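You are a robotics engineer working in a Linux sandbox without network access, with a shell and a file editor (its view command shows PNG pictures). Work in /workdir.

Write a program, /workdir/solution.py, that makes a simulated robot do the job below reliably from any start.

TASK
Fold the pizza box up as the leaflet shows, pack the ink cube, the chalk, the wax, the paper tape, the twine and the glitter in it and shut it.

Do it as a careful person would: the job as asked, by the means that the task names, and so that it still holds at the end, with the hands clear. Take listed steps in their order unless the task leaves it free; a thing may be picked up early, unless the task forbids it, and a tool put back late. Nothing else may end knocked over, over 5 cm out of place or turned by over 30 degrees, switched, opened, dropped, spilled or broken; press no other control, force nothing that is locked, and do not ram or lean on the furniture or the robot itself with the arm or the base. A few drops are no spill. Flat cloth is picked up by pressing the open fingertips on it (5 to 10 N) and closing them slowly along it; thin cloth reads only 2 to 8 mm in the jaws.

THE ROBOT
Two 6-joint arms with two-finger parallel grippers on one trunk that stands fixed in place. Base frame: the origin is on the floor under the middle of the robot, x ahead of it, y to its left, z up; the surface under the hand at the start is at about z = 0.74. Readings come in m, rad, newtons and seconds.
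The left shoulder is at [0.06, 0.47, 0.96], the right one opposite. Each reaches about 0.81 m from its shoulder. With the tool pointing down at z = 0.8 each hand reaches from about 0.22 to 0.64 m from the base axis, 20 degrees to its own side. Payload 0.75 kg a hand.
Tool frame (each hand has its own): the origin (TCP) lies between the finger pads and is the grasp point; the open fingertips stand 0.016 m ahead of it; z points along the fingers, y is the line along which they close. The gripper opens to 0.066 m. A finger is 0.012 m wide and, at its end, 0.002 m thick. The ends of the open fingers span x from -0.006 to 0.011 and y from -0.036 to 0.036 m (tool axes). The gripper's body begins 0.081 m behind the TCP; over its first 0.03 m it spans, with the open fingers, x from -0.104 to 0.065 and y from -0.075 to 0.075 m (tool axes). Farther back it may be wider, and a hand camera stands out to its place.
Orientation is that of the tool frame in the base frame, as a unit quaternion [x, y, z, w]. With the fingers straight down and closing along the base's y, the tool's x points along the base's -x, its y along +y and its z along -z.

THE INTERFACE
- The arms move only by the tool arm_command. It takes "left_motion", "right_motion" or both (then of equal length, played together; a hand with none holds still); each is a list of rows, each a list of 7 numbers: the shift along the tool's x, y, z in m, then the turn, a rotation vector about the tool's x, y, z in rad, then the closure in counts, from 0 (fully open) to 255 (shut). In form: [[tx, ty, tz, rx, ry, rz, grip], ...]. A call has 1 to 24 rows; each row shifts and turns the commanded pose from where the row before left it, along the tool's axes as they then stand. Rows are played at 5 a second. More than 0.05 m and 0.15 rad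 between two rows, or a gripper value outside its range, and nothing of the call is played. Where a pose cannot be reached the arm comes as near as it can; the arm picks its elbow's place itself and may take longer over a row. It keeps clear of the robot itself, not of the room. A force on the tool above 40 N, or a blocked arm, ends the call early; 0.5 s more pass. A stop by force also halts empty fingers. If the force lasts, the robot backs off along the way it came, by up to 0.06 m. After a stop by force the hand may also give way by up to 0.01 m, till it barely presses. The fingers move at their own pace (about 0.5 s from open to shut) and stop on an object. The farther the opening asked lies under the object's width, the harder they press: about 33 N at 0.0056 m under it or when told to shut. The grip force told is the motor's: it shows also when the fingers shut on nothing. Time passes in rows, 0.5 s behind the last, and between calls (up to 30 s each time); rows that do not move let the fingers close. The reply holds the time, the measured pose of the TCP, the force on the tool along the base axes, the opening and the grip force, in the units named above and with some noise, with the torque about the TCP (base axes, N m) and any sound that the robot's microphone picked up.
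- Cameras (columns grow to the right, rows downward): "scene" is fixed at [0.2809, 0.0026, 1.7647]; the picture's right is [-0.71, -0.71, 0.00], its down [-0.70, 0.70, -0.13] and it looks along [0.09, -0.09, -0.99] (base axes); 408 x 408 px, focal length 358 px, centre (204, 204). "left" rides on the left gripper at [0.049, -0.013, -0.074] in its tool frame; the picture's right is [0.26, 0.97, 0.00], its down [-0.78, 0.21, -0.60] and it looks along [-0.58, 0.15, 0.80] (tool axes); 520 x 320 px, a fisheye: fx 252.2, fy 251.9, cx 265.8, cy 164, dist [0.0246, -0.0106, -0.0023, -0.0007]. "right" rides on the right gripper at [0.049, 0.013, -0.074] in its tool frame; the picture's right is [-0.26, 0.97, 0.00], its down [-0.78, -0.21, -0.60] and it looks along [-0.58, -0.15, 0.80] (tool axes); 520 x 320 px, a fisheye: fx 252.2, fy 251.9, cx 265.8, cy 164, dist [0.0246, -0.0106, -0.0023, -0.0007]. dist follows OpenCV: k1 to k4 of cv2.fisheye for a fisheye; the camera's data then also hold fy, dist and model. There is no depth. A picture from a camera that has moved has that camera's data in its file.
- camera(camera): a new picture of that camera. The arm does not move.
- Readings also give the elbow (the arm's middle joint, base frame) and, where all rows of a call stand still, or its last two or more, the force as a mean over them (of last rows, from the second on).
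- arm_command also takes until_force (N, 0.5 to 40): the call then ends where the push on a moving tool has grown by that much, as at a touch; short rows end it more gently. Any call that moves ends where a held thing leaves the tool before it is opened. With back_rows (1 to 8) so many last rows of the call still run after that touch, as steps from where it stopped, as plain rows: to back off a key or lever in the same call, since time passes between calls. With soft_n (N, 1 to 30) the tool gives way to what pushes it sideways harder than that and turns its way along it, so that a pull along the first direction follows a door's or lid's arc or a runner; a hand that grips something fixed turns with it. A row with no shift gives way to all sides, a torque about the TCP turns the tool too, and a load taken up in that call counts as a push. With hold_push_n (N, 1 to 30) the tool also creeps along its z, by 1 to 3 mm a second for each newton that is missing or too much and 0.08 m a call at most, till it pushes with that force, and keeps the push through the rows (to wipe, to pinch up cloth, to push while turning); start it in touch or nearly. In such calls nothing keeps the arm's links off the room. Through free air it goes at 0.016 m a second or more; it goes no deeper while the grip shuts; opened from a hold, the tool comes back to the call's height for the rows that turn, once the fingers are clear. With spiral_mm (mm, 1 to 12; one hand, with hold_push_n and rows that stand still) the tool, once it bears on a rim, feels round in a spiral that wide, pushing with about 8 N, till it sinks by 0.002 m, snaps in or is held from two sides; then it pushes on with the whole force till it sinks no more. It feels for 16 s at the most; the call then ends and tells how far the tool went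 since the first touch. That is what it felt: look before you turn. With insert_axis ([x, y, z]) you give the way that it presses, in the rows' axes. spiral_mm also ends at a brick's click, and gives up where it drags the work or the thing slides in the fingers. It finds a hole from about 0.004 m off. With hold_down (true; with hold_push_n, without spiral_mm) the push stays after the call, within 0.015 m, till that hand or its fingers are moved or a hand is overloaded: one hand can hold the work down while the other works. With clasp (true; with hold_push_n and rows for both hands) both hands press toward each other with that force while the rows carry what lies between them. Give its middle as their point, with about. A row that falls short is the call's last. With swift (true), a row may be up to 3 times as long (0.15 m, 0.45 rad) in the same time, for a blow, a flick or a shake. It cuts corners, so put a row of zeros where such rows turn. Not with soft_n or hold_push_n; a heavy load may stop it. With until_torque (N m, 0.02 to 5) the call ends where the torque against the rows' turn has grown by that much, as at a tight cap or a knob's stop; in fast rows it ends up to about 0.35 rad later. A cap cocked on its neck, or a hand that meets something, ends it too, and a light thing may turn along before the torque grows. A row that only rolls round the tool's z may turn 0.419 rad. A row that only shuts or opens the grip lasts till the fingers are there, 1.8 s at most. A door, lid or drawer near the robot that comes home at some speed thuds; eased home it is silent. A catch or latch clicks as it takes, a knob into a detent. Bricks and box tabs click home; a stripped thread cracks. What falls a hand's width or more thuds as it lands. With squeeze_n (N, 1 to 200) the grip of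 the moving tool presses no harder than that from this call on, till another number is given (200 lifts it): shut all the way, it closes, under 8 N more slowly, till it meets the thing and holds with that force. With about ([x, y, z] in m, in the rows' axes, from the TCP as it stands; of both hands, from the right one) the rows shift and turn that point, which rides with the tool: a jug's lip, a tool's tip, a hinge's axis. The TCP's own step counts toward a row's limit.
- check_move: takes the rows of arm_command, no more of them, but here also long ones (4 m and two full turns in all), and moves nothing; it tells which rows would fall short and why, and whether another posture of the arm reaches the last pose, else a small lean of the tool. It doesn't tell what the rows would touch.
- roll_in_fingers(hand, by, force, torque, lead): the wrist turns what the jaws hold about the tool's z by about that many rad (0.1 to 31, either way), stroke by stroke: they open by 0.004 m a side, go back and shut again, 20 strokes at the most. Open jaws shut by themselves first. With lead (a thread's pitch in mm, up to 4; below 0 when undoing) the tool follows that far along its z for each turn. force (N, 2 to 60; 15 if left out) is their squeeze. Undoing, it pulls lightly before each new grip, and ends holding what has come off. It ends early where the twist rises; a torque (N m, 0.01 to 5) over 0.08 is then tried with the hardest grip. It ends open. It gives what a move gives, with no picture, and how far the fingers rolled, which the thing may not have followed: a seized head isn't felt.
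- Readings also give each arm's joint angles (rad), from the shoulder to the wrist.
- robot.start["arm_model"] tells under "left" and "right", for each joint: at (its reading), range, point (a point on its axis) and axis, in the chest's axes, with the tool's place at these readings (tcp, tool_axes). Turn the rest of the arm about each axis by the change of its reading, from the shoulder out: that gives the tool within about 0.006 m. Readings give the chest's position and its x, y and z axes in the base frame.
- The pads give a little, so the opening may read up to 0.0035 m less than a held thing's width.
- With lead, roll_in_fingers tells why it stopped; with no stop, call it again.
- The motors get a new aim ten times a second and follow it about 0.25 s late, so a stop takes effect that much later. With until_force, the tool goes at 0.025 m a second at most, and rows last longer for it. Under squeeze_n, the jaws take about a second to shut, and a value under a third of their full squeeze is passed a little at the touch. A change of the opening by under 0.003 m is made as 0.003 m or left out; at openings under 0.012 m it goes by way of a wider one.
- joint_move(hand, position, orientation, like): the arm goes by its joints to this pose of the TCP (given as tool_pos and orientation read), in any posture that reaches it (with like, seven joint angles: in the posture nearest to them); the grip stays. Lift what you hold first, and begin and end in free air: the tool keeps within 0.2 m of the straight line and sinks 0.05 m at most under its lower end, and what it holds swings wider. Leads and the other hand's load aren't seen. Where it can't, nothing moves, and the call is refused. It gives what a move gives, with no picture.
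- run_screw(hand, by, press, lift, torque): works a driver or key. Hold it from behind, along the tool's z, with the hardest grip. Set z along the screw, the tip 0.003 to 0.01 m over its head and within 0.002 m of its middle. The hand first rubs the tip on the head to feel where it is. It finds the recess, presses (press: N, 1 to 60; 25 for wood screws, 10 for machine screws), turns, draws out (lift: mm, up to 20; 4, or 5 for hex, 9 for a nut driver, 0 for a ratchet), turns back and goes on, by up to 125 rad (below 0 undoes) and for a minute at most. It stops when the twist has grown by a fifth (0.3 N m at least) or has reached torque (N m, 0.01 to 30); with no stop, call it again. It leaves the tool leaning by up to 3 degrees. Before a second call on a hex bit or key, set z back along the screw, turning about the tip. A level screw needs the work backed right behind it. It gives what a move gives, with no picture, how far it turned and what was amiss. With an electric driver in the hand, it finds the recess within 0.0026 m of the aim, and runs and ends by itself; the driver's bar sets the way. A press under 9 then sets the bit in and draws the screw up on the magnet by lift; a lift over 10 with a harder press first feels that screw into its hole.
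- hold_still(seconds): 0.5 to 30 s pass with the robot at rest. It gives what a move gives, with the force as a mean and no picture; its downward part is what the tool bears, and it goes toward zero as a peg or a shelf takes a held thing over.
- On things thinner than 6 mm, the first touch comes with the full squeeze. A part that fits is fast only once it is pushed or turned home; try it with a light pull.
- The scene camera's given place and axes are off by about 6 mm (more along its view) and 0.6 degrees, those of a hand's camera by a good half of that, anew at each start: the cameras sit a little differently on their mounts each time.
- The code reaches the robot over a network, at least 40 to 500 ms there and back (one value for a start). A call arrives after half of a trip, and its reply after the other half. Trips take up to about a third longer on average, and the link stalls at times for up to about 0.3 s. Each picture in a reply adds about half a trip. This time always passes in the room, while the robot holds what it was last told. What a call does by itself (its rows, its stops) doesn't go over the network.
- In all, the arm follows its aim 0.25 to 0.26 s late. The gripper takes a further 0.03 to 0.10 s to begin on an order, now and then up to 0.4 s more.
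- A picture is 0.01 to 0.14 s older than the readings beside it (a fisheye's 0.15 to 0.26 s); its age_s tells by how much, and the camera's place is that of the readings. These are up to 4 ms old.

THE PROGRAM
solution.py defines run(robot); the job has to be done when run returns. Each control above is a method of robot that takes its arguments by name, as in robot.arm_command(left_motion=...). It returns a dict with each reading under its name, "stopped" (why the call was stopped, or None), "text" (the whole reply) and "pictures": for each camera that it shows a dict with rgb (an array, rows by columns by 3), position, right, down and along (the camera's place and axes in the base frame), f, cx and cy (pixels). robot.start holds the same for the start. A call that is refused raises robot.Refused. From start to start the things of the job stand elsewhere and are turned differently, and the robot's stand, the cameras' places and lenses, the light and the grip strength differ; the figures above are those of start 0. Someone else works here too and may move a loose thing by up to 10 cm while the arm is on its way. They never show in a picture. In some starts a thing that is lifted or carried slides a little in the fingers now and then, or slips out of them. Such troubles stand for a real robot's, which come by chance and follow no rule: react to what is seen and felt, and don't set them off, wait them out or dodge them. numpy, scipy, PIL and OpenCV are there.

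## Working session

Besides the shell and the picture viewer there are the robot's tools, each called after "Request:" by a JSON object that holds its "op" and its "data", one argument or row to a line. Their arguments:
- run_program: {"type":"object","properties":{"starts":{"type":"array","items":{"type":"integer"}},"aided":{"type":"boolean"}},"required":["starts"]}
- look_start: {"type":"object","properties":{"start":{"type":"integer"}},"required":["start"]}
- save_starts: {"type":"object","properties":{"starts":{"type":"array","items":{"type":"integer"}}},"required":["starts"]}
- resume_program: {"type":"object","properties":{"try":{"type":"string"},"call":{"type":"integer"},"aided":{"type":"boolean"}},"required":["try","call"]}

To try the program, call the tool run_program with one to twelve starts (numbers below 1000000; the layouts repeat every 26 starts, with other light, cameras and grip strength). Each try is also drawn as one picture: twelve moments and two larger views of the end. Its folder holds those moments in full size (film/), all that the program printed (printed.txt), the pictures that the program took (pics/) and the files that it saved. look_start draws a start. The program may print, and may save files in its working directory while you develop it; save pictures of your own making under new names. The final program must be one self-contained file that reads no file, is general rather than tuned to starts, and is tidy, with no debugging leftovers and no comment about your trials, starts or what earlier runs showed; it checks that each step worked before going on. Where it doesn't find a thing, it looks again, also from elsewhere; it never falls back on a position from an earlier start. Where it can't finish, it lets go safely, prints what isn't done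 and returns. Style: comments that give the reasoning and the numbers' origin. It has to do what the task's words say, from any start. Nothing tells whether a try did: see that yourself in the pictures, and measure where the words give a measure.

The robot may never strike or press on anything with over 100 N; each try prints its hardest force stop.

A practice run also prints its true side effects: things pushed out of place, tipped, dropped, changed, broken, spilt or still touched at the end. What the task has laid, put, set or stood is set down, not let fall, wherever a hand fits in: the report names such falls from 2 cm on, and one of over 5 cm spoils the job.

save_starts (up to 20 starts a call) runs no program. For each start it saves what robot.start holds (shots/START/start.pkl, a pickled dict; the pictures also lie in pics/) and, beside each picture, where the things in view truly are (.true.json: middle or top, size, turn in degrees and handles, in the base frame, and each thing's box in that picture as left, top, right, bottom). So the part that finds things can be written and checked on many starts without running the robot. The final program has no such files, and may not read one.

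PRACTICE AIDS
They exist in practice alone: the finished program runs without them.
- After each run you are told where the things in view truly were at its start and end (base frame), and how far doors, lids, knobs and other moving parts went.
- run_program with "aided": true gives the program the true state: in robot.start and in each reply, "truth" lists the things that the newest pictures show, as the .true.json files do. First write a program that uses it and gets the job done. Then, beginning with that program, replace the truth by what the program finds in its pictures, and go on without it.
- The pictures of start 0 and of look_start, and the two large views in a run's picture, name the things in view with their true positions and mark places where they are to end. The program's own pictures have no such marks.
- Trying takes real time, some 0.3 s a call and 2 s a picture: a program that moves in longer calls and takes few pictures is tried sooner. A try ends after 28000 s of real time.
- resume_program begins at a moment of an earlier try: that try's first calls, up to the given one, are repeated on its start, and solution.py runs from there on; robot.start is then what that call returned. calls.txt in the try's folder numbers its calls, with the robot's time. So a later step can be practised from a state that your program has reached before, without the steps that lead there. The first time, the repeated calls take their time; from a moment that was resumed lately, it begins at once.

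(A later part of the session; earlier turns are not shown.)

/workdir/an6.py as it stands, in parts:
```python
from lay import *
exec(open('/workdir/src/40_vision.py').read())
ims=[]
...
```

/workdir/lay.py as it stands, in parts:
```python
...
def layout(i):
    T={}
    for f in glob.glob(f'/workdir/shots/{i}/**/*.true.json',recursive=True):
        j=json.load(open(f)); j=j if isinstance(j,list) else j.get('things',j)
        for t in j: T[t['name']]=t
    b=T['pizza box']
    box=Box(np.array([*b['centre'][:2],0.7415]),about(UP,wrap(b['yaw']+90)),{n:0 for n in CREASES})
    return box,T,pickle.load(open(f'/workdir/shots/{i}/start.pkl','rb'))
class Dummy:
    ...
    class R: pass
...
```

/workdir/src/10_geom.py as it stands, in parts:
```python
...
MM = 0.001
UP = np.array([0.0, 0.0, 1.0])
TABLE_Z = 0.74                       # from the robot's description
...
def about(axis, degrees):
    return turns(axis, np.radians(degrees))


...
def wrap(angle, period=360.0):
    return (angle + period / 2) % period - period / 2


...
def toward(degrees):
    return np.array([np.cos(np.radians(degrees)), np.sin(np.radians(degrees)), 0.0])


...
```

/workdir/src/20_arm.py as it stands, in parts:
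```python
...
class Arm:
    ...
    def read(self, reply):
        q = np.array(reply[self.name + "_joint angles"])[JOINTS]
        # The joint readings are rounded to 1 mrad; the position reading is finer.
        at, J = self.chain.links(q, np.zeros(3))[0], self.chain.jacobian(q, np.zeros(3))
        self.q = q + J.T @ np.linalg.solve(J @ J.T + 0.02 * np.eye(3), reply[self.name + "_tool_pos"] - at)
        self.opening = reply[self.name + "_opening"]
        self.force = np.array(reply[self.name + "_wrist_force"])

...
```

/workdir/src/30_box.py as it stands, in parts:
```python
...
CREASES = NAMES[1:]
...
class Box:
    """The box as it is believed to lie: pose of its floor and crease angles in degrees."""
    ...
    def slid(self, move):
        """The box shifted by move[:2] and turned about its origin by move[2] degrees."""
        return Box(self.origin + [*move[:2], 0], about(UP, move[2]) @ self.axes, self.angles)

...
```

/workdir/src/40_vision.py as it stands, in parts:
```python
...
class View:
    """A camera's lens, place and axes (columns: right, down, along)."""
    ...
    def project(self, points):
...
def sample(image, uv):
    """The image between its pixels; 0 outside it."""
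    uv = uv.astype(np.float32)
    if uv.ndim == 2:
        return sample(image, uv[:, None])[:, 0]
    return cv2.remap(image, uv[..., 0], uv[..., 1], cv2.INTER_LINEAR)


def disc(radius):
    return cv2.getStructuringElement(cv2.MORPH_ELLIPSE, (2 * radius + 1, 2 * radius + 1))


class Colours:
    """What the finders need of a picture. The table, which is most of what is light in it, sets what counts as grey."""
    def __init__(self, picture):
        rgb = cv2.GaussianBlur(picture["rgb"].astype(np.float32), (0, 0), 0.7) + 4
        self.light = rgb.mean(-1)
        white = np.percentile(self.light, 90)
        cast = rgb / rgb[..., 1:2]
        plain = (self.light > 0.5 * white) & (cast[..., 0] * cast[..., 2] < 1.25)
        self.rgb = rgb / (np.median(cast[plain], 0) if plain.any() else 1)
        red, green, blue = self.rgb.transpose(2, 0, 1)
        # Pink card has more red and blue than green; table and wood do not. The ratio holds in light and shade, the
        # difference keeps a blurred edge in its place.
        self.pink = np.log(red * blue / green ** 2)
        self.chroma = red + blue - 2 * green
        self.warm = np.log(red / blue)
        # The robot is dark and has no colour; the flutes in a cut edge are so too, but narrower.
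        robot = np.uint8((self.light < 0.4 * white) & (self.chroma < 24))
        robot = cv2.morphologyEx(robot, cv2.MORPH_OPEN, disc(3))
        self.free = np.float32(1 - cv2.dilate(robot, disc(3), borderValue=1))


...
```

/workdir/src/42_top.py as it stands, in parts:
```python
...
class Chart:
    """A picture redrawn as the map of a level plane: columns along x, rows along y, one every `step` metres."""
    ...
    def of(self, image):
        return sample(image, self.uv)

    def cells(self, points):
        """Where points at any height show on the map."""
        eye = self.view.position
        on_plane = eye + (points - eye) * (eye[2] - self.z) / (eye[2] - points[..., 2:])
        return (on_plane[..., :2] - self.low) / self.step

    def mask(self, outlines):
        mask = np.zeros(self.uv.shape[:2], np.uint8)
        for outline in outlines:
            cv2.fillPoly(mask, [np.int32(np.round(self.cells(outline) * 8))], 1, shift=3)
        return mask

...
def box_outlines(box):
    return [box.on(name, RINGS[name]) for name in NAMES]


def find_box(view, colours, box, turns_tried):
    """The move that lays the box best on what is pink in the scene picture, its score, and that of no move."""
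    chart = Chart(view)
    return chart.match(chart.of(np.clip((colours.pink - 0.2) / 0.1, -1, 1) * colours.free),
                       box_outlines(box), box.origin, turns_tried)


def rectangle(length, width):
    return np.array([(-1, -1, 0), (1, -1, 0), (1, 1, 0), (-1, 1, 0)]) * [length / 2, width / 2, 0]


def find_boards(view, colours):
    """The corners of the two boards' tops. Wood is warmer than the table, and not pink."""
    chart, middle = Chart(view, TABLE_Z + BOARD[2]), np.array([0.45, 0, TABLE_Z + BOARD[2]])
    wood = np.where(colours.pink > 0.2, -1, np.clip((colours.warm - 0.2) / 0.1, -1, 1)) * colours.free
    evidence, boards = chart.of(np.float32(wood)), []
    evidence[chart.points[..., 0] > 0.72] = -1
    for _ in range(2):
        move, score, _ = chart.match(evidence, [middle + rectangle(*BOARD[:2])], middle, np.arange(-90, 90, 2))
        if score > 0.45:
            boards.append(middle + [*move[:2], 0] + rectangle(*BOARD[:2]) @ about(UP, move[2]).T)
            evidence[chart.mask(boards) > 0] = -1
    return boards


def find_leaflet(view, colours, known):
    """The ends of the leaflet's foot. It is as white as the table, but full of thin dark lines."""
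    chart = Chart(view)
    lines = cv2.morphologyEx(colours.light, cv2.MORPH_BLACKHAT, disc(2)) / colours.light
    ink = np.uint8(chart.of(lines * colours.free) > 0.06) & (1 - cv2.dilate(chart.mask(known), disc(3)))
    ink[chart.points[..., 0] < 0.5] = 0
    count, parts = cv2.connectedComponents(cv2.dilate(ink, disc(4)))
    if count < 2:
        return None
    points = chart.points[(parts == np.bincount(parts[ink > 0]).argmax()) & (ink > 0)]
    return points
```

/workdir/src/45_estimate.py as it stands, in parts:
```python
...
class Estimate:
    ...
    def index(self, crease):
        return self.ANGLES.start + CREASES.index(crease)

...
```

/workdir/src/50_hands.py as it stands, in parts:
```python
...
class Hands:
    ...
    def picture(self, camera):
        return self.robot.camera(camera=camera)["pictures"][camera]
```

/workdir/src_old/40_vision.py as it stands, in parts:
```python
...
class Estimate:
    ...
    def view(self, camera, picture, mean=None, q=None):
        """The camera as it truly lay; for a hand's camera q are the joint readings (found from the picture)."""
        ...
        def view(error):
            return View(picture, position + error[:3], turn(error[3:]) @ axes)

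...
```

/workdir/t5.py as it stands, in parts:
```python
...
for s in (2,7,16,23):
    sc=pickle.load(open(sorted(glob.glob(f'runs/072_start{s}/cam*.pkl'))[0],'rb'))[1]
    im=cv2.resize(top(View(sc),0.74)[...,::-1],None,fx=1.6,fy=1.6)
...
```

View /workdir/v/m.png

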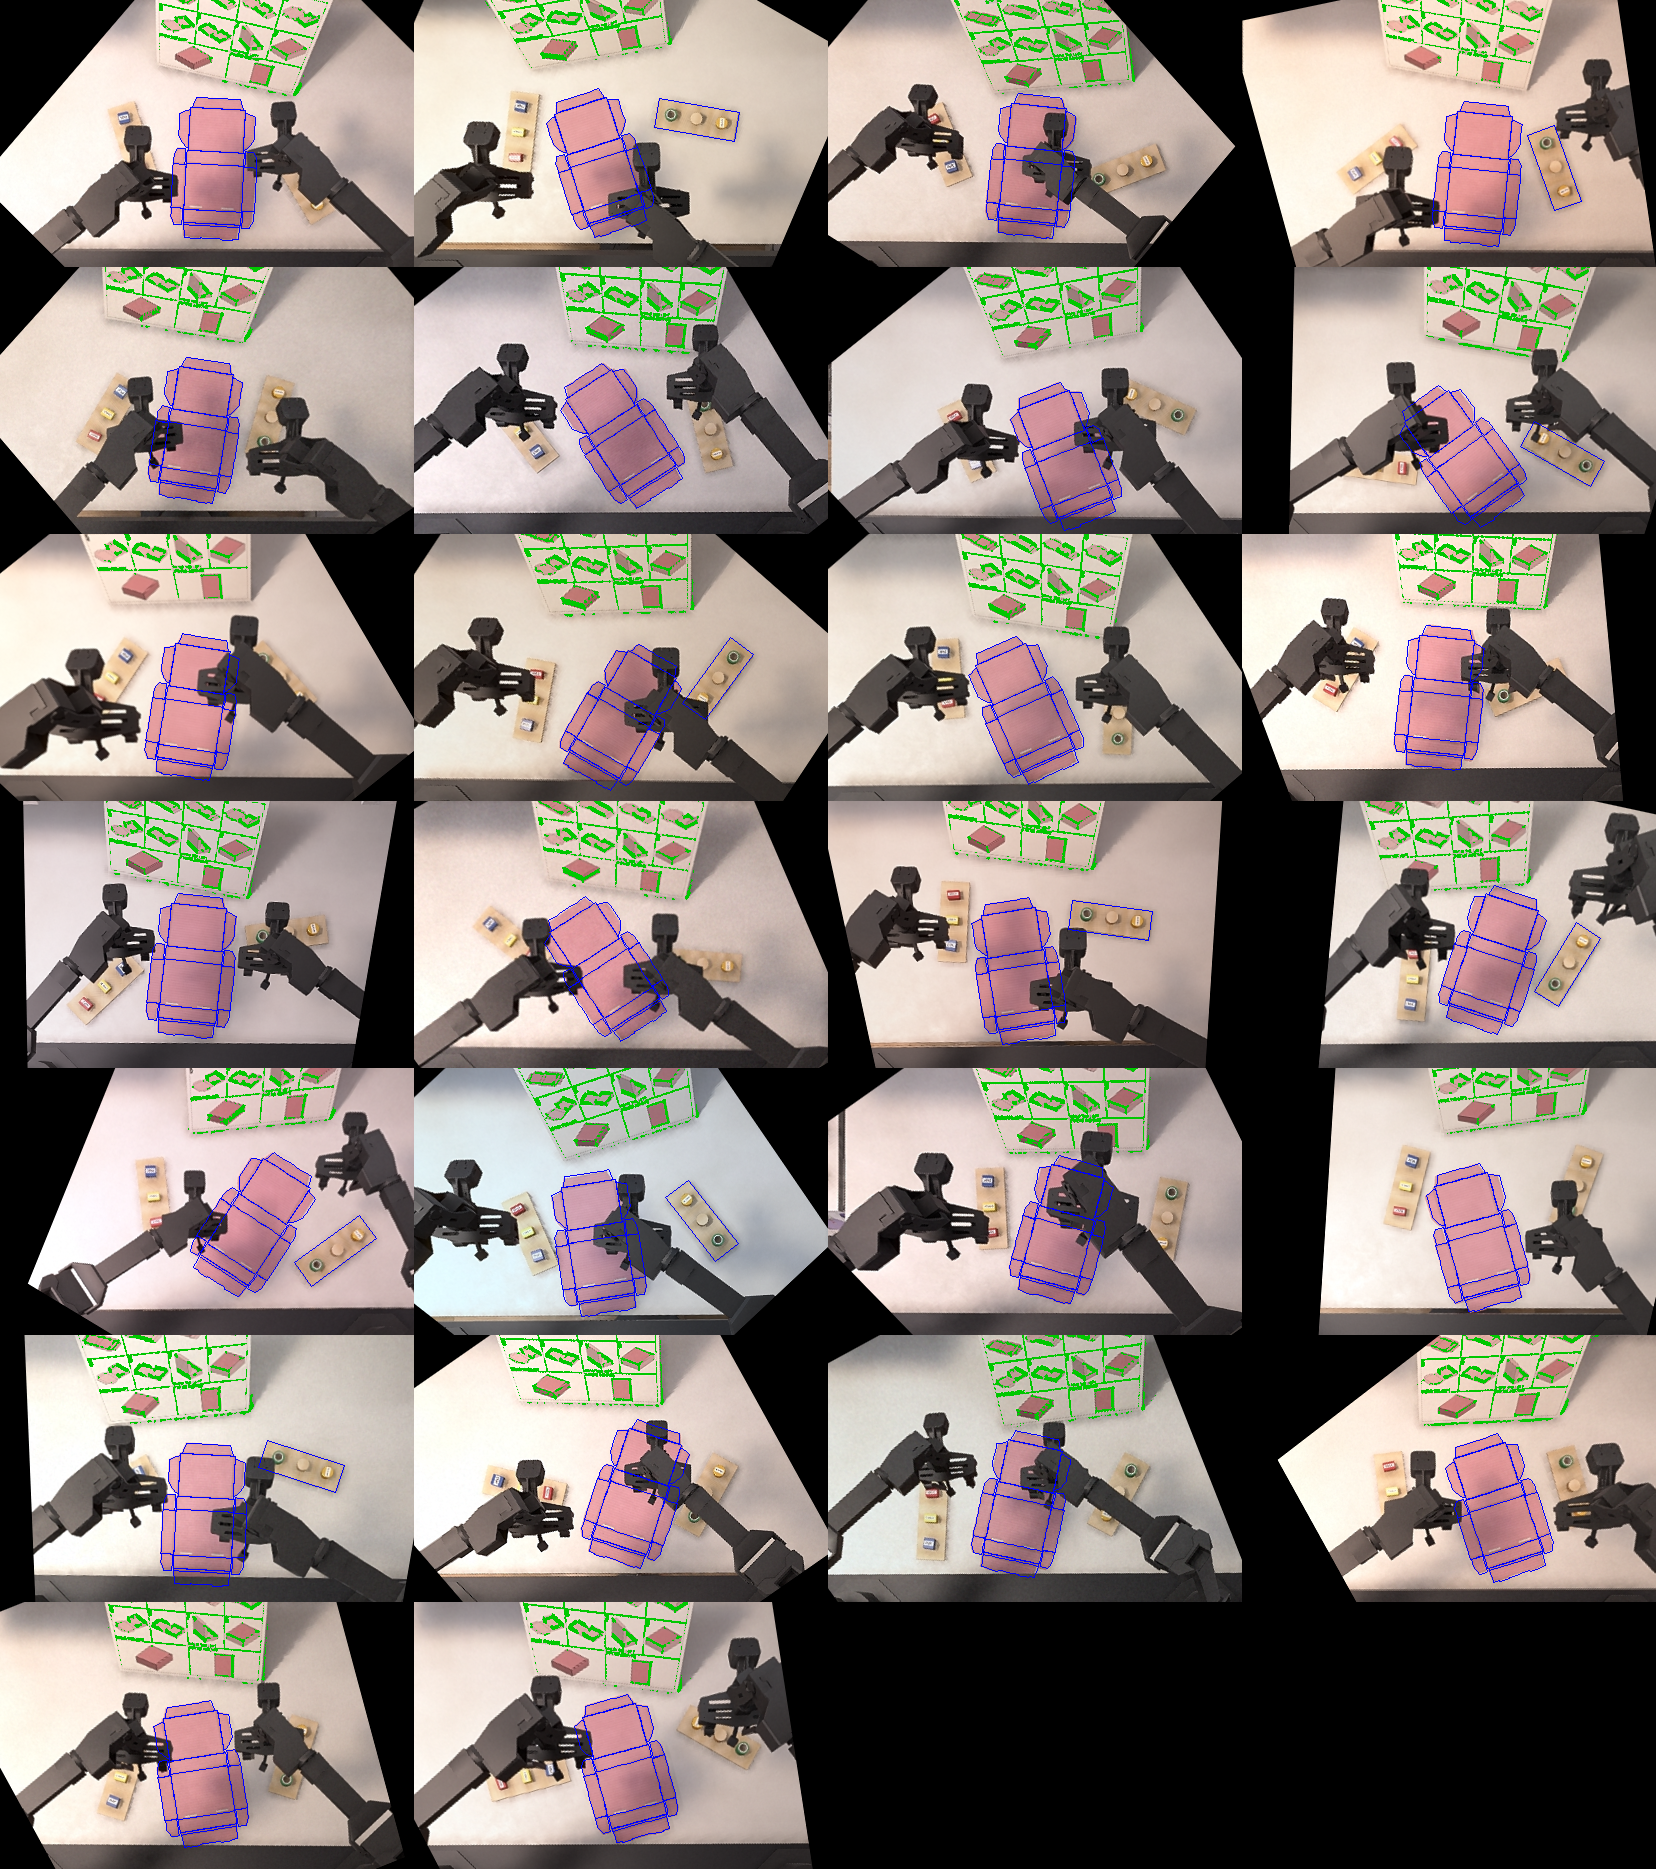

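```bash
cd /workdir && cat > t8.py <<'EOF'
from lay import *
np.set_printoptions(precision=2)
rows=[]
for i in range(26):
    b,T,s=layout(i)
    pic=s['pictures']['scene']; C=Colours(pic); v=View(pic)
    box=Box(np.array([.35,0,.7415]),np.eye(3),{n:0 for n in CREASES})
    move,score,still=find_box(v,C,box,np.arange(-60,61,3)); box=box.slid(move); d=(box.origin-b.origin)
    ch=Chart(v,0.748); free=ch.of(C.free)>0.9; out=[]
    ms=[]
    for n in ('narrow board','second narrow board'):
        t=[x for k,x in T.items() if k.endswith('board') and (('second' in k)==('second' in n))]
        if not t: continue
        t=t[0]; o=np.array([*t['centre'][:2],0.748])+d+rectangle(0.07,0.22)@about(UP,t['yaw']).T
        m=ch.mask([o]); ms.append(m); m=(m>0)&free
        if m.sum()>200: out.append(np.r_[np.percentile(ch.of(C.warm)[m],[20,50]),np.median(ch.of(C.pink)[m])])
    occ=cv2.dilate(sum(ms)+ch.mask(box_outlines(box)),disc(8))
    tb=free&(occ==0)&(ch.points[...,0]>0.22)&(ch.points[...,0]<0.62)&(abs(ch.points[...,1])<0.5)
    bm=free&(ch.mask(box_outlines(box))>0)
    print(i,*out,'table',np.percentile(ch.of(C.warm)[tb],[5,50,95]),np.percentile(ch.of(C.pink)[tb],[95]),'box',np.percentile(ch.of(C.pink)[bm],[10,50]))
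EOF
python3 t8.py
```

```text
0 [ 0.25  0.26 -0.07] table [-0.09 -0.02  0.07] [0.02] box [0.31 0.36]
1 table [-0.07  0.    0.25] [0.01] box [0.31 0.35]
2 [ 0.07  0.23 -0.06] [ 0.22  0.25 -0.07] table [-0.04 -0.01  0.02] [0.02] box [0.3  0.36]
3 [ 0.24  0.28 -0.07] table [-0.14 -0.06  0.14] [0.03] box [0.32 0.36]
4 [ 0.21  0.24 -0.06] table [-0.03 -0.    0.24] [0.02] box [0.32 0.38]
5 [ 0.09  0.22 -0.06] [ 0.23  0.26 -0.08] table [-0.02 -0.    0.01] [0.01] box [0.34 0.39]
6 [ 0.05  0.18 -0.03] table [-0.05 -0.01  0.24] [0.04] box [0.34 0.37]
7 [ 0.22  0.26 -0.08] table [-0.05 -0.01  0.09] [0.04] box [0.29 0.36]
8 [ 0.22  0.25 -0.07] table [-0.09 -0.01  0.21] [0.03] box [0.31 0.35]
9 [ 0.17  0.22 -0.08] table [-0.09 -0.01  0.24] [0.01] box [0.34 0.38]
10 [ 0.13  0.23 -0.06] [ 0.22  0.25 -0.08] table [-0.04  0.    0.02] [0.01] box [0.29 0.37]
11 [ 0.11  0.2  -0.07] [ 0.13  0.24 -0.07] table [-0.11 -0.    0.03] [0.02] box [0.34 0.37]
12 [ 0.15  0.21 -0.08] table [-0.05 -0.    0.22] [0.05] box [0.33 0.36]
13 table [-0.06  0.    0.25] [0.04] box [0.3  0.36]
14 [ 0.19  0.23 -0.07] table [-0.06 -0.    0.25] [0.02] box [0.34 0.38]
15 [ 0.17  0.22 -0.07] [ 0.22  0.25 -0.08] table [-0.05 -0.02  0.01] [0.04] box [0.3  0.36]
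16 [ 0.25  0.28 -0.08] table [-0.09 -0.02  0.19] [0.04] box [0.3  0.36]
17 [ 0.16  0.22 -0.08] table [-0.07 -0.01  0.23] [0.02] box [0.31 0.35]
18 [ 0.2   0.24 -0.06] table [-0.02  0.    0.25] [0.03] box [0.31 0.37]
19 table [-0.08 -0.03  0.25] [0.] box [0.32 0.35]
20 table [-0.08  0.    0.25] [0.03] box [0.32 0.35]
21 [ 0.23  0.26 -0.08] table [-0.11 -0.01  0.12] [0.04] box [0.32 0.36]
22 [ 0.16  0.22 -0.08] table [-0.07  0.    0.23] [0.02] box [0.3  0.36]
23 [ 0.16  0.21 -0.09] table [-0.11 -0.03  0.24] [0.02] box [0.31 0.36]
24 [ 0.21  0.24 -0.08] table [-0.08 -0.    0.19] [0.04] box [0.33 0.36]
25 [ 0.22  0.25 -0.07] table [-0.06  0.01  0.16] [0.04] box [0.34 0.37]
```

```bash
cd /workdir && python3 - <<'EOF'
s=open('src/42_top.py').read()
s=s.replace("np.clip((colours.pink - 0.2) / 0.1, -1, 1)","np.clip((colours.pink - 0.17) / 0.1, -1, 1)")
s=s.replace("np.where(colours.pink > 0.2, -1, np.clip((colours.warm - 0.2) / 0.1, -1, 1))","np.where(colours.pink > 0.17, -1, np.clip((colours.warm - 0.13) / 0.06, -1, 1))")
a=s.index("def find_leaflet")
s=s[:a]+'''def find_leaflet(view, colours, known):
    """The ends of the leaflet's foot. It is as white as the table, but full of thin dark lines, most of them level."""
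    chart = Chart(view)
    lines = cv2.morphologyEx(colours.light, cv2.MORPH_BLACKHAT, disc(2)) / colours.light
    unknown = (cv2.dilate(chart.mask(known), disc(3)) == 0) & (chart.points[..., 0] > 0.5)
    ink = unknown & (chart.of(lines * colours.free) > 0.06)
    parts = cv2.connectedComponents(cv2.dilate(np.uint8(ink), disc(6)))[1]
    sheet = unknown & (parts == np.bincount(parts[ink], minlength=1).argmax())
    strokes, drawings = chart.points[sheet & ink], chart.points[sheet & (chart.of(colours.pink * colours.free) > 0.25)]
    if len(strokes) < 500 or len(drawings) < 100:
        return None
    skew = max(range(-30, 31), key=lambda a: (np.bincount(np.int32(strokes @ toward(a) / 0.004)) ** 2).sum())
    back, along = toward(skew), toward(skew + 90)
    foot = np.percentile(drawings @ back, 0.3) - 0.022       # the lowest drawing shows this far beyond the foot
    return [foot * back + end * along + TABLE_Z * UP for end in np.percentile(strokes @ along, [0, 100])]


# Length, width (0 for a round thing) and height in mm, and the colour of the top beside the label as log(red / green)
# and log(blue / green); all as measured in pictures.
Thing = namedtuple("Thing", "name length width height tint")
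THINGS = [Thing("ink cube", 32, 32, 19, (-0.4, 0.45)), Thing("chalk", 36, 24, 18, (0.0, -0.7)),
          Thing("wax", 36, 24, 18, (1.0, 0.05)), Thing("paper tape", 35, 0, 18, (-0.7, -0.3)),
          Thing("twine", 34, 0, 19, (0.1, -0.15)), Thing("glitter", 34, 0, 19, (0.2, -0.8))]


def top_rim(thing):
    """Points around a thing's top and the outward normals there, from its middle and with its length along x."""
    if not thing.width:
        normals = np.array([toward(a) for a in range(0, 360, 15)])
        return normals * thing.length / 2 * MM, normals
    normals = np.repeat([toward(a) for a in range(0, 360, 90)], 6, 0)
    points = normals + np.cross(UP, normals) * np.tile(np.linspace(-0.8, 0.8, 6), 4)[:, None]
    return points * [thing.length / 2 * MM, thing.width / 2 * MM, 0], normals
'''
open('src/42_top.py','w').write(s)
EOF
cat > t9.py <<'EOF'
from lay import *
np.set_printoptions(precision=2)
for th in THINGS:
  out=[]
  for s in (2,7,16,23):
    for f in sorted(glob.glob(f'runs/072_start{s}/item*.pkl')):
        n,arm,pos,ax,T=pickle.load(open(f,'rb'))
        if n!=th.name: continue
        pic=pickle.load(open(f.replace('item','cam'),'rb'))[1]; C=Colours(pic); v=View(pic,pos,ax)
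        t=T[n]; c=np.array(t['centre'])+UP*th.height/2000
        ch=Chart(v,c[2],c[:2]-0.04,c[:2]+0.04,0.0005)
        im=np.uint8(np.clip(ch.of(C.rgb),0,255))[...,::-1].copy()
        p,nn=top_rim(th); R=about(UP,t['yaw'])
        for q in c+p@R.T: cv2.circle(im,tuple(np.int32(ch.cells(q))),1,(255,255,255))
        rgb=sample(C.rgb,v.project(c+(p-nn*0.003)@R.T)); print(n,t['size'],np.median(np.log(rgb[:,::2]/rgb[:,1:2]),0))
        out.append(cv2.resize(im,(200,200)))
  globals().setdefault('rows',[]).append(np.vstack(out))
cv2.imwrite('v/m.png',np.hstack(rows))
EOF
python3 t9.py
```

```text
ink cube [0.032, 0.032, 0.019] [-0.12  0.23]
ink cube [0.032, 0.032, 0.019] [ 0.11 -0.15]
ink cube [0.032, 0.032, 0.019] [0.09 0.03]
ink cube [0.032, 0.032, 0.019] [-0.08  0.31]
chalk [0.036, 0.024, 0.018] [ 0.04 -0.15]
chalk [0.036, 0.024, 0.018] [ 0.09 -0.14]
chalk [0.036, 0.024, 0.018] [ 0.19 -0.19]
chalk [0.036, 0.024, 0.018] [ 0.   -0.66]
wax [0.036, 0.024, 0.018] [0.14 0.02]
wax [0.036, 0.024, 0.018] [ 0.08 -0.13]
wax [0.036, 0.024, 0.018] [ 0.13 -0.15]
wax [0.036, 0.024, 0.018] [0.79 0.01]
paper tape [0.035, 0.035, 0.018] [-0.53 -0.29]
paper tape [0.035, 0.035, 0.018] [-0.31 -0.22]
paper tape [0.035, 0.035, 0.018] [-0.01 -0.18]
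paper tape [0.035, 0.035, 0.018] [-0.15 -0.21]
twine [0.034, 0.034, 0.019] [ 0.08 -0.14]
twine [0.034, 0.034, 0.019] [ 0.09 -0.14]
twine [0.034, 0.034, 0.019] [ 0.08 -0.15]
twine [0.034, 0.034, 0.019] [ 0.08 -0.15]
glitter [0.034, 0.034, 0.019] [ 0.18 -0.73]
glitter [0.034, 0.034, 0.019] [ 0.14 -0.38]
glitter [0.034, 0.034, 0.019] [ 0.13 -0.38]
glitter [0.034, 0.034, 0.019] [ 0.18 -0.63]
```

View /workdir/v/m.png

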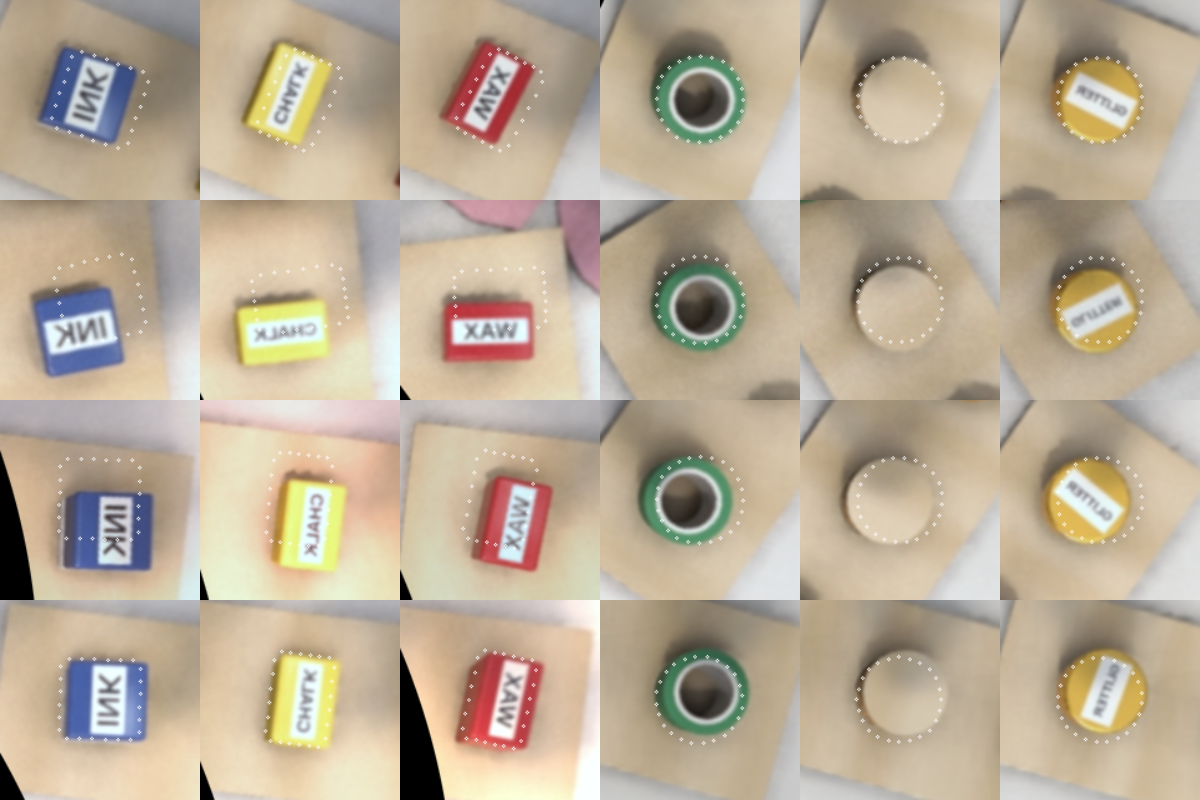

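```bash
cd /workdir && python3 - <<'EOF'
s=open('src/40_vision.py').read()
s=s.replace("(self.chroma < 24))","(np.ptp(self.rgb, axis=-1) < 22))")
open('src/40_vision.py','w').write(s)
s=open('src/42_top.py').read()
s=s.replace('''THINGS = [Thing("ink cube", 32, 32, 19, (-0.4, 0.45)), Thing("chalk", 36, 24, 18, (0.0, -0.7)),
          Thing("wax", 36, 24, 18, (1.0, 0.05)), Thing("paper tape", 35, 0, 18, (-0.7, -0.3)),
          Thing("twine", 34, 0, 19, (0.1, -0.15)), Thing("glitter", 34, 0, 19, (0.2, -0.8))]
''','''THINGS = [Thing("ink cube", 32, 32, 19, (-0.3, 0.5)), Thing("chalk", 36, 24, 18, (0.01, -0.66)),
          Thing("wax", 36, 24, 18, (1.05, 0.08)), Thing("paper tape", 35, 0, 18, (-0.6, -0.28)),
          Thing("twine", 34, 0, 19, (0.08, -0.15)), Thing("glitter", 34, 0, 19, (0.19, -0.75))]
Sighting = namedtuple("Sighting", "score foot yaw")      # foot: the middle of the thing's underside
''')
s+='''

def find_thing(view, colours, thing, near, radius):
    """The best sighting of a thing that stands as high as `near` and within `radius` of it. It scores by the share of
    the rim that has the thing's colour inside and an edge on it; only the edge tells the twine from its board."""
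    tint, own = np.log(colours.rgb[..., ::2] / colours.rgb[..., 1:2]), np.array(thing.tint)
    # Blur, gloss and shade make a colour weaker or stronger, but leave its hue.
    off = np.linalg.norm(tint - np.clip(tint @ own / (own @ own), 0.55, 1.5)[..., None] * own, axis=-1)
    alike = np.float32(np.clip(2 - off / (0.03 + 0.1 * np.linalg.norm(own)), 0, 1))
    shade, top = np.float32(np.log(colours.rgb)), thing.height * MM * UP
    pixel = np.linalg.norm(near - view.position) / view.picture["f"]

    def scores(feet, yaw, gap):
        points, normals = (part @ about(UP, yaw).T for part in top_rim(thing))
        rims = feet[:, None] + points
        inside = sample(alike, view.project(rims + top - normals * 2.5 * MM))
        upper, lower = (np.abs(sample(shade, view.project(rim + gap * normals))
                               - sample(shade, view.project(rim - gap * normals))).max(-1) for rim in (rims + top, rims))
        edge = np.maximum(upper, lower * (((view.position - rims) * normals).sum(-1) > 0))
        return (inside * edge / (edge + 0.05)).mean(1)

    def best(feet, yaws, gap):
        table = np.array([scores(feet, yaw, max(gap, pixel)) for yaw in yaws])
        i, j = np.unravel_index(table.argmax(), table.shape)
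        return Sighting(table[i, j], feet[j], yaws[i])

    chart = Chart(view, near[2] + top[2], near[:2] - radius, near[:2] + radius)
    yaws = np.arange(0, 180, 15) if thing.width else [0]
    likely = np.argsort(-cv2.blur(chart.of(alike), (11, 11)), axis=None)[:6000 // len(yaws)]
    found = best(chart.points.reshape(-1, 3)[likely] - top, yaws, 2 * MM)
    for step in (1.5, 0.5):
        around = np.array([(x, y, 0) for x, y in product(range(-2, 3), repeat=2)]) * step * MM
        found = best(found.foot + around, found.yaw + 3 * step * np.arange(-2, 3) if thing.width else [0], 1.2 * MM)
    return found
'''
open('src/42_top.py','w').write(s)
EOF
cat > t9.py <<'EOF'
from lay import *
np.set_printoptions(precision=2)
rows=[]
for th in THINGS:
  out=[]
  for s in (2,7,16,23):
    for f in sorted(glob.glob(f'runs/072_start{s}/item*.pkl')):
        n,arm,pos,ax,T=pickle.load(open(f,'rb'))
        if n!=th.name: continue
        pic=pickle.load(open(f.replace('item','cam'),'rb'))[1]; C=Colours(pic); v=View(pic,pos,ax)
        t=T[n]; foot=np.array([*t['centre'][:2],0.748]); t0=time.time()
        g=find_thing(v,C,th,foot,0.12); t0=time.time()-t0
        others=[round(find_thing(v,C,o,foot,0.02).score,2) for o in THINGS if o is not th]
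        sc=pickle.load(open(sorted(glob.glob(f'runs/072_start{s}/cam*.pkl'))[0],'rb'))[1]
        g2=find_thing(View(sc),Colours(sc),th,np.array([0.45,0,0.748]),0.55)
        c=g.foot+UP*th.height/1000
        ch=Chart(v,c[2],c[:2]-0.04,c[:2]+0.04,0.0005)
        im=np.uint8(np.clip(ch.of(C.rgb),0,255))[...,::-1].copy()
        p,nn=top_rim(th); R=about(UP,g.yaw)
        for q in c+p@R.T: cv2.circle(im,tuple(np.int32(np.round(ch.cells(q)))),1,(0,0,0))
        rgb=sample(C.rgb,v.project(c+(p-nn*0.0025)@R.T)); print(n,round(g.score,2),max(others),round(wrap(g.yaw-t['yaw'],90)),np.median(np.log(rgb[:,::2]/rgb[:,1:2]),0),round(t0,2),'scene',round(g2.score,2),np.round((g2.foot-foot)[:2]*1000))
        out.append(cv2.resize(im,(200,200)))
  rows.append(np.vstack(out))
cv2.imwrite('v/m.png',np.hstack(rows))
EOF
python3 t9.py
```

```text
ink cube 0.85 0.42 0 [-0.21  0.43] 0.1 scene 0.43 [ 10. -26.]
ink cube 0.84 0.55 2 [-0.19  0.43] 0.1 scene 0.37 [-10.  -8.]
ink cube 0.73 0.52 0 [-0.18  0.48] 0.1 scene 0.3 [ 4. -2.]
ink cube 0.84 0.36 1 [-0.2   0.44] 0.1 scene 0.36 [-17.   1.]
chalk 0.86 0.58 0 [ 0.05 -0.63] 0.1 scene 0.79 [ 12. -24.]
chalk 0.82 0.55 -1 [-0.03 -0.57] 0.1 scene 0.72 [-5. -7.]
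chalk 0.85 0.47 2 [-0.07 -0.59] 0.1 scene 0.69 [3. 2.]
chalk 0.83 0.48 -1 [ 0.01 -0.64] 0.1 scene 0.57 [-16.   4.]
wax 0.86 0.47 0 [1.06 0.11] 0.1 scene 0.39 [ 140. -315.]
wax 0.84 0.57 3 [0.99 0.07] 0.09 scene 0.51 [-5. -8.]
wax 0.85 0.56 1 [0.9  0.07] 0.1 scene 0.32 [ 315. -200.]
wax 0.84 0.55 0 [0.98 0.06] 0.1 scene 0.56 [-18.   4.]
paper tape 0.93 0.61 -16 [-0.56 -0.3 ] 0.12 scene 0.37 [  8. -22.]
paper tape 0.92 0.53 37 [-0.57 -0.31] 0.12 scene 0.25 [-2. -2.]
paper tape 0.92 0.55 -31 [-0.56 -0.31] 0.11 scene 0.13 [9. 3.]
paper tape 0.93 0.5 -10 [-0.62 -0.33] 0.12 scene 0.22 [-16.   8.]
twine 0.81 0.18 -21 [ 0.08 -0.14] 0.12 scene 0.8 [  8. -22.]
twine 0.79 0.14 32 [ 0.09 -0.14] 0.12 scene 0.79 [-2. -3.]
twine 0.8 0.11 -36 [ 0.08 -0.14] 0.12 scene 0.75 [10.  3.]
twine 0.82 0.17 -15 [ 0.07 -0.14] 0.12 scene 0.81 [-15.   7.]
glitter 0.88 0.43 -26 [ 0.18 -0.72] 0.12 scene 0.74 [  6. -23.]
glitter 0.88 0.49 27 [ 0.17 -0.68] 0.12 scene 0.73 [-6.  0.]
glitter 0.86 0.43 -41 [ 0.19 -0.72] 0.12 scene 0.6 [7. 3.]
glitter 0.88 0.43 -20 [ 0.18 -0.7 ] 0.12 scene 0.74 [-18.  13.]
```

View /workdir/v/m.png

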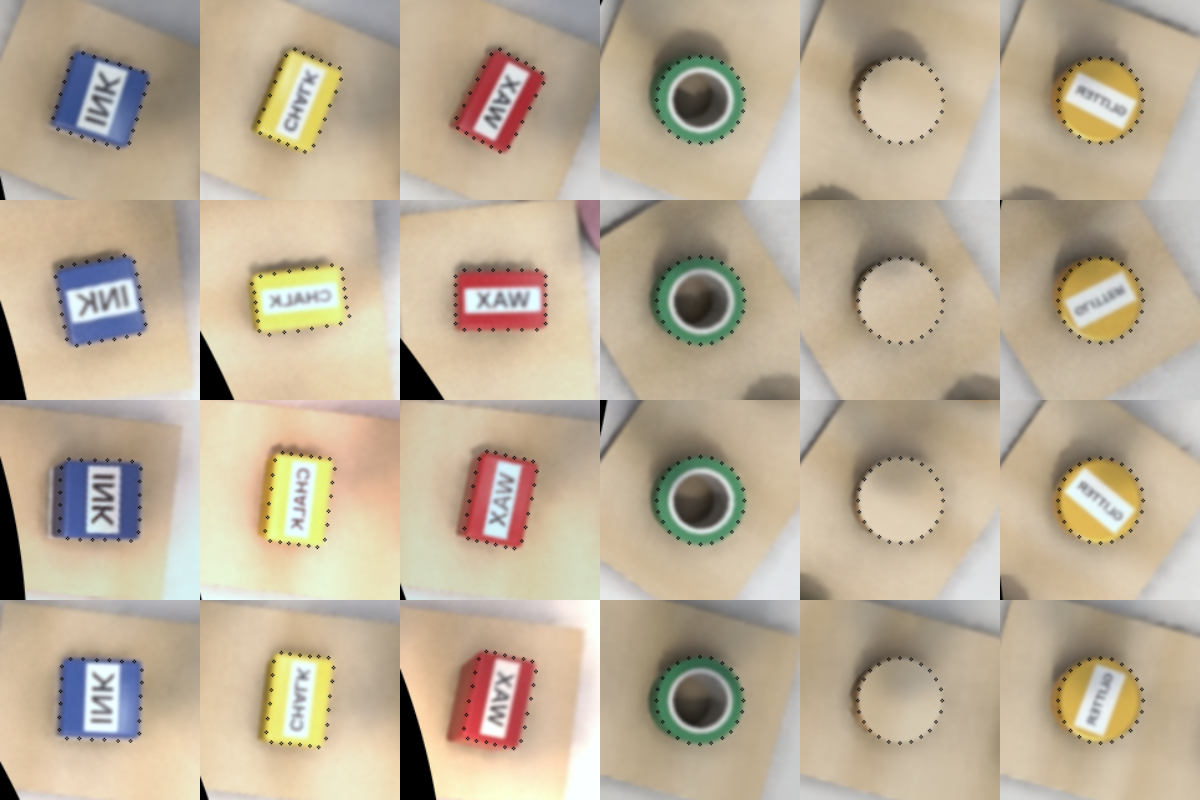

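```bash
cd /workdir && python3 - <<'EOF'
s=open('src/42_top.py').read()
s=s.replace('''# Length, width (0 for a round thing) and height in mm, and the colour of the top beside the label as log(red / green)
# and log(blue / green); all as measured in pictures.
Thing = namedtuple("Thing", "name length width height tint")
THINGS = [Thing("ink cube", 32, 32, 19, (-0.3, 0.5)), Thing("chalk", 36, 24, 18, (0.01, -0.66)),
          Thing("wax", 36, 24, 18, (1.05, 0.08)), Thing("paper tape", 35, 0, 18, (-0.6, -0.28)),
          Thing("twine", 34, 0, 19, (0.08, -0.15)), Thing("glitter", 34, 0, 19, (0.19, -0.75))]
''','''# Length, width (0 for a round thing) and height in mm; the colour of the top as log(red / green) and
# log(blue / green), and how far in from the rim it reaches (mm). All as measured in pictures.
Thing = namedtuple("Thing", "name length width height tint band")
THINGS = [Thing("ink cube", 32, 32, 19, (-0.19, 0.44), 3), Thing("chalk", 36, 24, 18, (0.0, -0.62), 3),
          Thing("wax", 36, 24, 18, (1.0, 0.08), 3), Thing("paper tape", 35, 0, 18, (-0.57, -0.31), 3),
          Thing("twine", 34, 0, 19, (0.08, -0.14), 10), Thing("glitter", 34, 0, 19, (0.18, -0.71), 3)]
WOOD = np.array([0.09, -0.15])
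''')
a=s.index("    tint, own = np.log"); b=s.index("    shade, top =")
s=s[:a]+'''    tint, own = np.log(colours.rgb[..., ::2] / colours.rgb[..., 1:2]), np.array(thing.tint)
    pixel = np.linalg.norm(near - view.position) / view.picture["f"]
    # Shade deepens a colour; blur thins it with the label's white or the board's wood, the more so from afar.
    weakest = np.interp(pixel, [1 * MM, 2.5 * MM], [0.6, 0.35])
    shades = [own * s + WOOD * (1 - s) * w for s in np.geomspace(weakest, 1.5, 10) for w in ((0, 0.7) if s < 1 else (0,))]
    off = np.min([np.abs(tint - shade).max(-1) / (0.03 + 0.1 * np.linalg.norm(shade)) for shade in shades], 0)
    alike = np.float32(np.clip(2 - off, 0, 1))
'''+s[b:]
s=s.replace('''    shade, top = np.float32(np.log(colours.rgb)), thing.height * MM * UP
    pixel = np.linalg.norm(near - view.position) / view.picture["f"]
''','''    logs, top = np.float32(np.log(colours.rgb)), thing.height * MM * UP
''').replace("sample(shade,","sample(logs,")
s=s.replace("inside = sample(alike, view.project(rims + top - normals * 2.5 * MM))","inside = np.minimum(*(sample(alike, view.project(rims + top - normals * mm * MM)) for mm in (2.5, thing.band)))")
open('src/42_top.py','w').write(s)
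EOF
python3 t9.py; cat > t8.py <<'EOF'
from lay import *
for i in range(26):
    b,T,s=layout(i)
    pic=s['pictures']['scene']; C=Colours(pic); v=View(pic)
    box=Box(np.array([.35,0,.7415]),np.eye(3),{n:0 for n in CREASES})
    move,score,still=find_box(v,C,box,np.arange(-60,61,3)); box=box.slid(move); d=(box.origin-b.origin)
    out=[]
    for th in THINGS:
        foot=np.array([*T[th.name]['centre'][:2],0.748])+d
        if sample(cv2.blur(np.float32(C.light>70),(15,15)),v.project(foot[None]))[0]<0.7: out.append('     -    '); continue
        g=find_thing(v,C,th,foot,0.15)
        out.append("%.2f %4.0f "%(g.score,np.linalg.norm(g.foot-foot)*1000))
    print(i,*out)
EOF
python3 t8.py
```

```text
ink cube 0.84 0.41 0 [-0.21  0.43] 0.23 scene 0.63 [537.  15.]
ink cube 0.84 0.55 1 [-0.17  0.42] 0.2 scene 0.55 [592. 141.]
ink cube 0.82 0.53 2 [-0.16  0.48] 0.19 scene 0.58 [391.  55.]
ink cube 0.84 0.39 1 [-0.2   0.44] 0.18 scene 0.45 [-410. -544.]
chalk 0.81 0.53 -2 [ 0.04 -0.61] 0.18 scene 0.84 [ 12. -24.]
chalk 0.79 0.55 0 [-0.03 -0.64] 0.18 scene 0.81 [-5. -8.]
chalk 0.78 0.48 2 [-0.06 -0.61] 0.19 scene 0.78 [6. 3.]
chalk 0.79 0.42 -1 [ 0.   -0.63] 0.2 scene 0.76 [-17.   5.]
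wax 0.85 0.48 2 [1.04 0.11] 0.17 scene 0.66 [ 135. -267.]
wax 0.83 0.61 2 [0.97 0.07] 0.18 scene 0.6 [ 424. -163.]
wax 0.81 0.55 1 [0.89 0.05] 0.18 scene 0.58 [ 336. -212.]
wax 0.83 0.46 0 [0.96 0.05] 0.18 scene 0.7 [ 149. -167.]
paper tape 0.93 0.43 -16 [-0.56 -0.3 ] 0.17 scene 0.83 [  9. -21.]
paper tape 0.92 0.46 37 [-0.57 -0.31] 0.17 scene 0.56 [-2. -2.]
paper tape 0.92 0.48 -31 [-0.56 -0.31] 0.18 scene 0.54 [9. 3.]
paper tape 0.93 0.34 -10 [-0.62 -0.33] 0.17 scene 0.44 [-16.   8.]
twine 0.81 0.11 -21 [ 0.08 -0.14] 0.17 scene 0.8 [  8. -22.]
twine 0.79 0.03 32 [ 0.09 -0.14] 0.17 scene 0.79 [-2. -3.]
twine 0.8 0.02 -36 [ 0.08 -0.14] 0.18 scene 0.75 [10.  3.]
twine 0.82 0.09 -15 [ 0.07 -0.14] 0.2 scene 0.81 [-15.   7.]
glitter 0.79 0.5 -26 [ 0.18 -0.71] 0.18 scene 0.79 [  7. -22.]
glitter 0.78 0.42 27 [ 0.18 -0.73] 0.19 scene 0.78 [-1. -3.]
glitter 0.77 0.51 -41 [ 0.16 -0.7 ] 0.25 scene 0.8 [11.  2.]
glitter 0.8 0.42 -20 [ 0.18 -0.76] 0.24 scene 0.79 [-15.   5.]
0 0.77    1       -          -          -          -     0.59    6 
1 0.84    3  0.76    2  0.42  157  0.73    3  0.83    4  0.80    3 
2 0.82    2       -          -     0.79    4  0.82    3  0.78    4 
3 0.74    1  0.70    1  0.44  163  0.49    1  0.81    1  0.77    1 
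4 0.87    1  0.83    1  0.65    1  0.47    2  0.85    1  0.81    1 
5 0.81    1       -          -          -     0.83   86  0.85    1 
6      -          -     0.66    4  0.77    2  0.79    3  0.83    3 
7      -          -     0.49  180  0.55    4  0.81   92  0.77    2 
8 0.77    2  0.76    3       -          -          -          -    
9 0.69    2  0.63   11  0.54  169  0.75    7  0.83    6       -    
10 0.81    4       -     0.46  150  0.71    6  0.85   10       -    
11      -          -     0.78    6  0.78    2       -          -    
12      -     0.82    2  0.77    1  0.68    2       -     0.83    3 
13 0.66    6  0.76    5       -          -     0.78    3  0.77    4 
14 0.86    5  0.80    2  0.61  172  0.73    2  0.82    3  0.81    3 
15 0.83    4  0.81    6       -     0.64    2  0.75    2  0.79    3 
16 0.72    4  0.77    5  0.60  163  0.51    2  0.73    3  0.82    4 
17 0.70    4  0.82    1  0.48  187  0.83    2  0.80    0  0.85    1 
18 0.79    2  0.83    1  0.52  174  0.70    3  0.83  104       -    
19 0.86    2  0.82    2  0.41  175       -          -     0.79    5 
20      -          -          -     0.57    3  0.78    3  0.78    3 
21 0.88    6       -     0.48  147  0.57    2       -     0.84    2 
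22 0.79    5  0.79    3  0.76    2  0.71    2       -     0.52    9 
23 0.33  153  0.71    1  0.70    2  0.44    5  0.82    5       -    
24 0.81    2  0.80    2       -     0.61    2       -          -    
25      -     0.86    4       -     0.55    3  0.79    4  0.68    8 
```

```bash
cd /workdir && python3 - <<'EOF'
s=open('src/42_top.py').read()
s=s.replace('''    likely = np.argsort(-cv2.blur(chart.of(alike), (11, 11)), axis=None)[:6000 // len(yaws)]
''','''    patch = cv2.blur(chart.of(alike), (11, 11)) - 0.7 * cv2.blur(chart.of(alike), (21, 21))
    likely = np.argsort(-patch, axis=None)[:6000 // len(yaws)]
''')
s=s.replace('''    alike = np.float32(np.clip(2 - off, 0, 1))
''','''    alike = np.float32(np.clip(2 - off, 0, 1) * (np.abs(tint - PINK).max(-1) > 0.12))
''')
s=s.replace("WOOD = np.array([0.09, -0.15])","WOOD, PINK = np.array([0.09, -0.15]), np.array([0.33, 0.04])")
open('src/42_top.py','w').write(s)
EOF
python3 t9.py | cut -c1-100 | head -16; python3 t8.py; python3 - <<'EOF'
from lay import *
np.set_printoptions(precision=2)
for i in (0,3,5,16,17):
    b,T,s=layout(i)
    pic=s['pictures']['scene']; C=Colours(pic)
    m=(cv2.erode(np.uint8((C.pink>0.2)&(C.free>0)),disc(3))>0); t=np.log(C.rgb[...,::2]/C.rgb[...,1:2])[m]; print(np.percentile(t,[5,50,95],axis=0).T)
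EOF
```

```text
ink cube 0.84 0.41 0 [-0.21  0.43] 0.27 scene 0.76 [ 10. -24.]
ink cube 0.84 0.55 1 [-0.17  0.42] 0.2 scene 0.76 [-6. -8.]
ink cube 0.82 0.53 2 [-0.16  0.48] 0.26 scene 0.7 [3. 3.]
ink cube 0.84 0.39 1 [-0.2   0.44] 0.27 scene 0.81 [-17.   4.]
chalk 0.81 0.53 -2 [ 0.04 -0.61] 0.28 scene 0.84 [ 12. -24.]
chalk 0.79 0.55 0 [-0.03 -0.64] 0.28 scene 0.81 [-5. -8.]
chalk 0.78 0.48 2 [-0.06 -0.61] 0.27 scene 0.78 [6. 3.]
chalk 0.79 0.42 -1 [ 0.   -0.63] 0.21 scene 0.76 [-17.   5.]
wax 0.85 0.48 2 [1.04 0.11] 0.2 scene 0.56 [ 12. -27.]
wax 0.83 0.61 2 [0.97 0.07] 0.19 scene 0.62 [-7. -6.]
wax 0.81 0.55 1 [0.89 0.05] 0.19 scene 0.38 [4. 2.]
wax 0.83 0.46 0 [0.96 0.05] 0.19 scene 0.6 [-17.   5.]
paper tape 0.93 0.43 -16 [-0.56 -0.3 ] 0.19 scene 0.83 [  9. -21.]
paper tape 0.92 0.46 37 [-0.57 -0.31] 0.19 scene 0.56 [-2. -2.]
paper tape 0.92 0.48 -31 [-0.56 -0.31] 0.19 scene 0.54 [9. 3.]
paper tape 0.93 0.34 -10 [-0.62 -0.33] 0.19 scene 0.44 [-16.   8.]
0 0.77    1       -          -          -          -     0.59    6 
1 0.84    3  0.76    2  0.29   73  0.73    3  0.83    4  0.80    3 
2 0.82    2       -          -     0.79    4  0.82    3  0.78    4 
3 0.74    1  0.70    1  0.13    6  0.49    1  0.81    1  0.77    1 
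4 0.87    1  0.83    1  0.26    5  0.47    2  0.85    1  0.81    1 
5 0.81    1       -          -          -     0.83   86  0.85    1 
6      -          -     0.48    3  0.77    2  0.79    3  0.83    3 
7      -          -     0.63    3  0.55    4  0.81   92  0.77    2 
8 0.77    2  0.76    3       -          -          -          -    
9 0.69    2  0.63   11  0.40    4  0.75    7  0.83    6       -    
10 0.81    4       -     0.41    3  0.71    6  0.85   10       -    
11      -          -     0.69    6  0.78    2       -          -    
12      -     0.82    2  0.46    2  0.68    2       -     0.83    3 
13 0.66    6  0.76    5       -          -     0.78    3  0.77    4 
14 0.86    5  0.80    2  0.66    5  0.73    2  0.82    3  0.81    3 
15 0.83    4  0.81    6       -     0.64    2  0.75    2  0.79    3 
16 0.72    4  0.77    5  0.33   28  0.51    2  0.73    3  0.82    4 
17 0.70    4  0.82    1  0.57    5  0.83    2  0.80    0  0.85    1 
18 0.79    2  0.83    1  0.42    4  0.70    3  0.83  104       -    
19 0.86    2  0.82    2  0.66    4       -          -     0.79    5 
20      -          -          -     0.57    3  0.78    3  0.78    3 
21 0.88    6       -     0.64    5  0.57    2       -     0.84    2 
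22 0.79    5  0.79    3  0.59    2  0.71    2       -     0.52    9 
23 0.33  153  0.71    1  0.60    2  0.44    5  0.82    5       -    
24 0.81    2  0.80    2       -     0.61    2       -          -    
25      -     0.86    4       -     0.55    3  0.79    4  0.68    8 
[[0.27 0.29 0.35]
 [0.04 0.08 0.13]]
[[0.27 0.29 0.35]
 [0.04 0.07 0.11]]
[[0.28 0.3  0.37]
 [0.06 0.1  0.12]]
[[0.28 0.29 0.34]
 [0.04 0.07 0.11]]
[[0.27 0.28 0.38]
 [0.05 0.08 0.12]]
```

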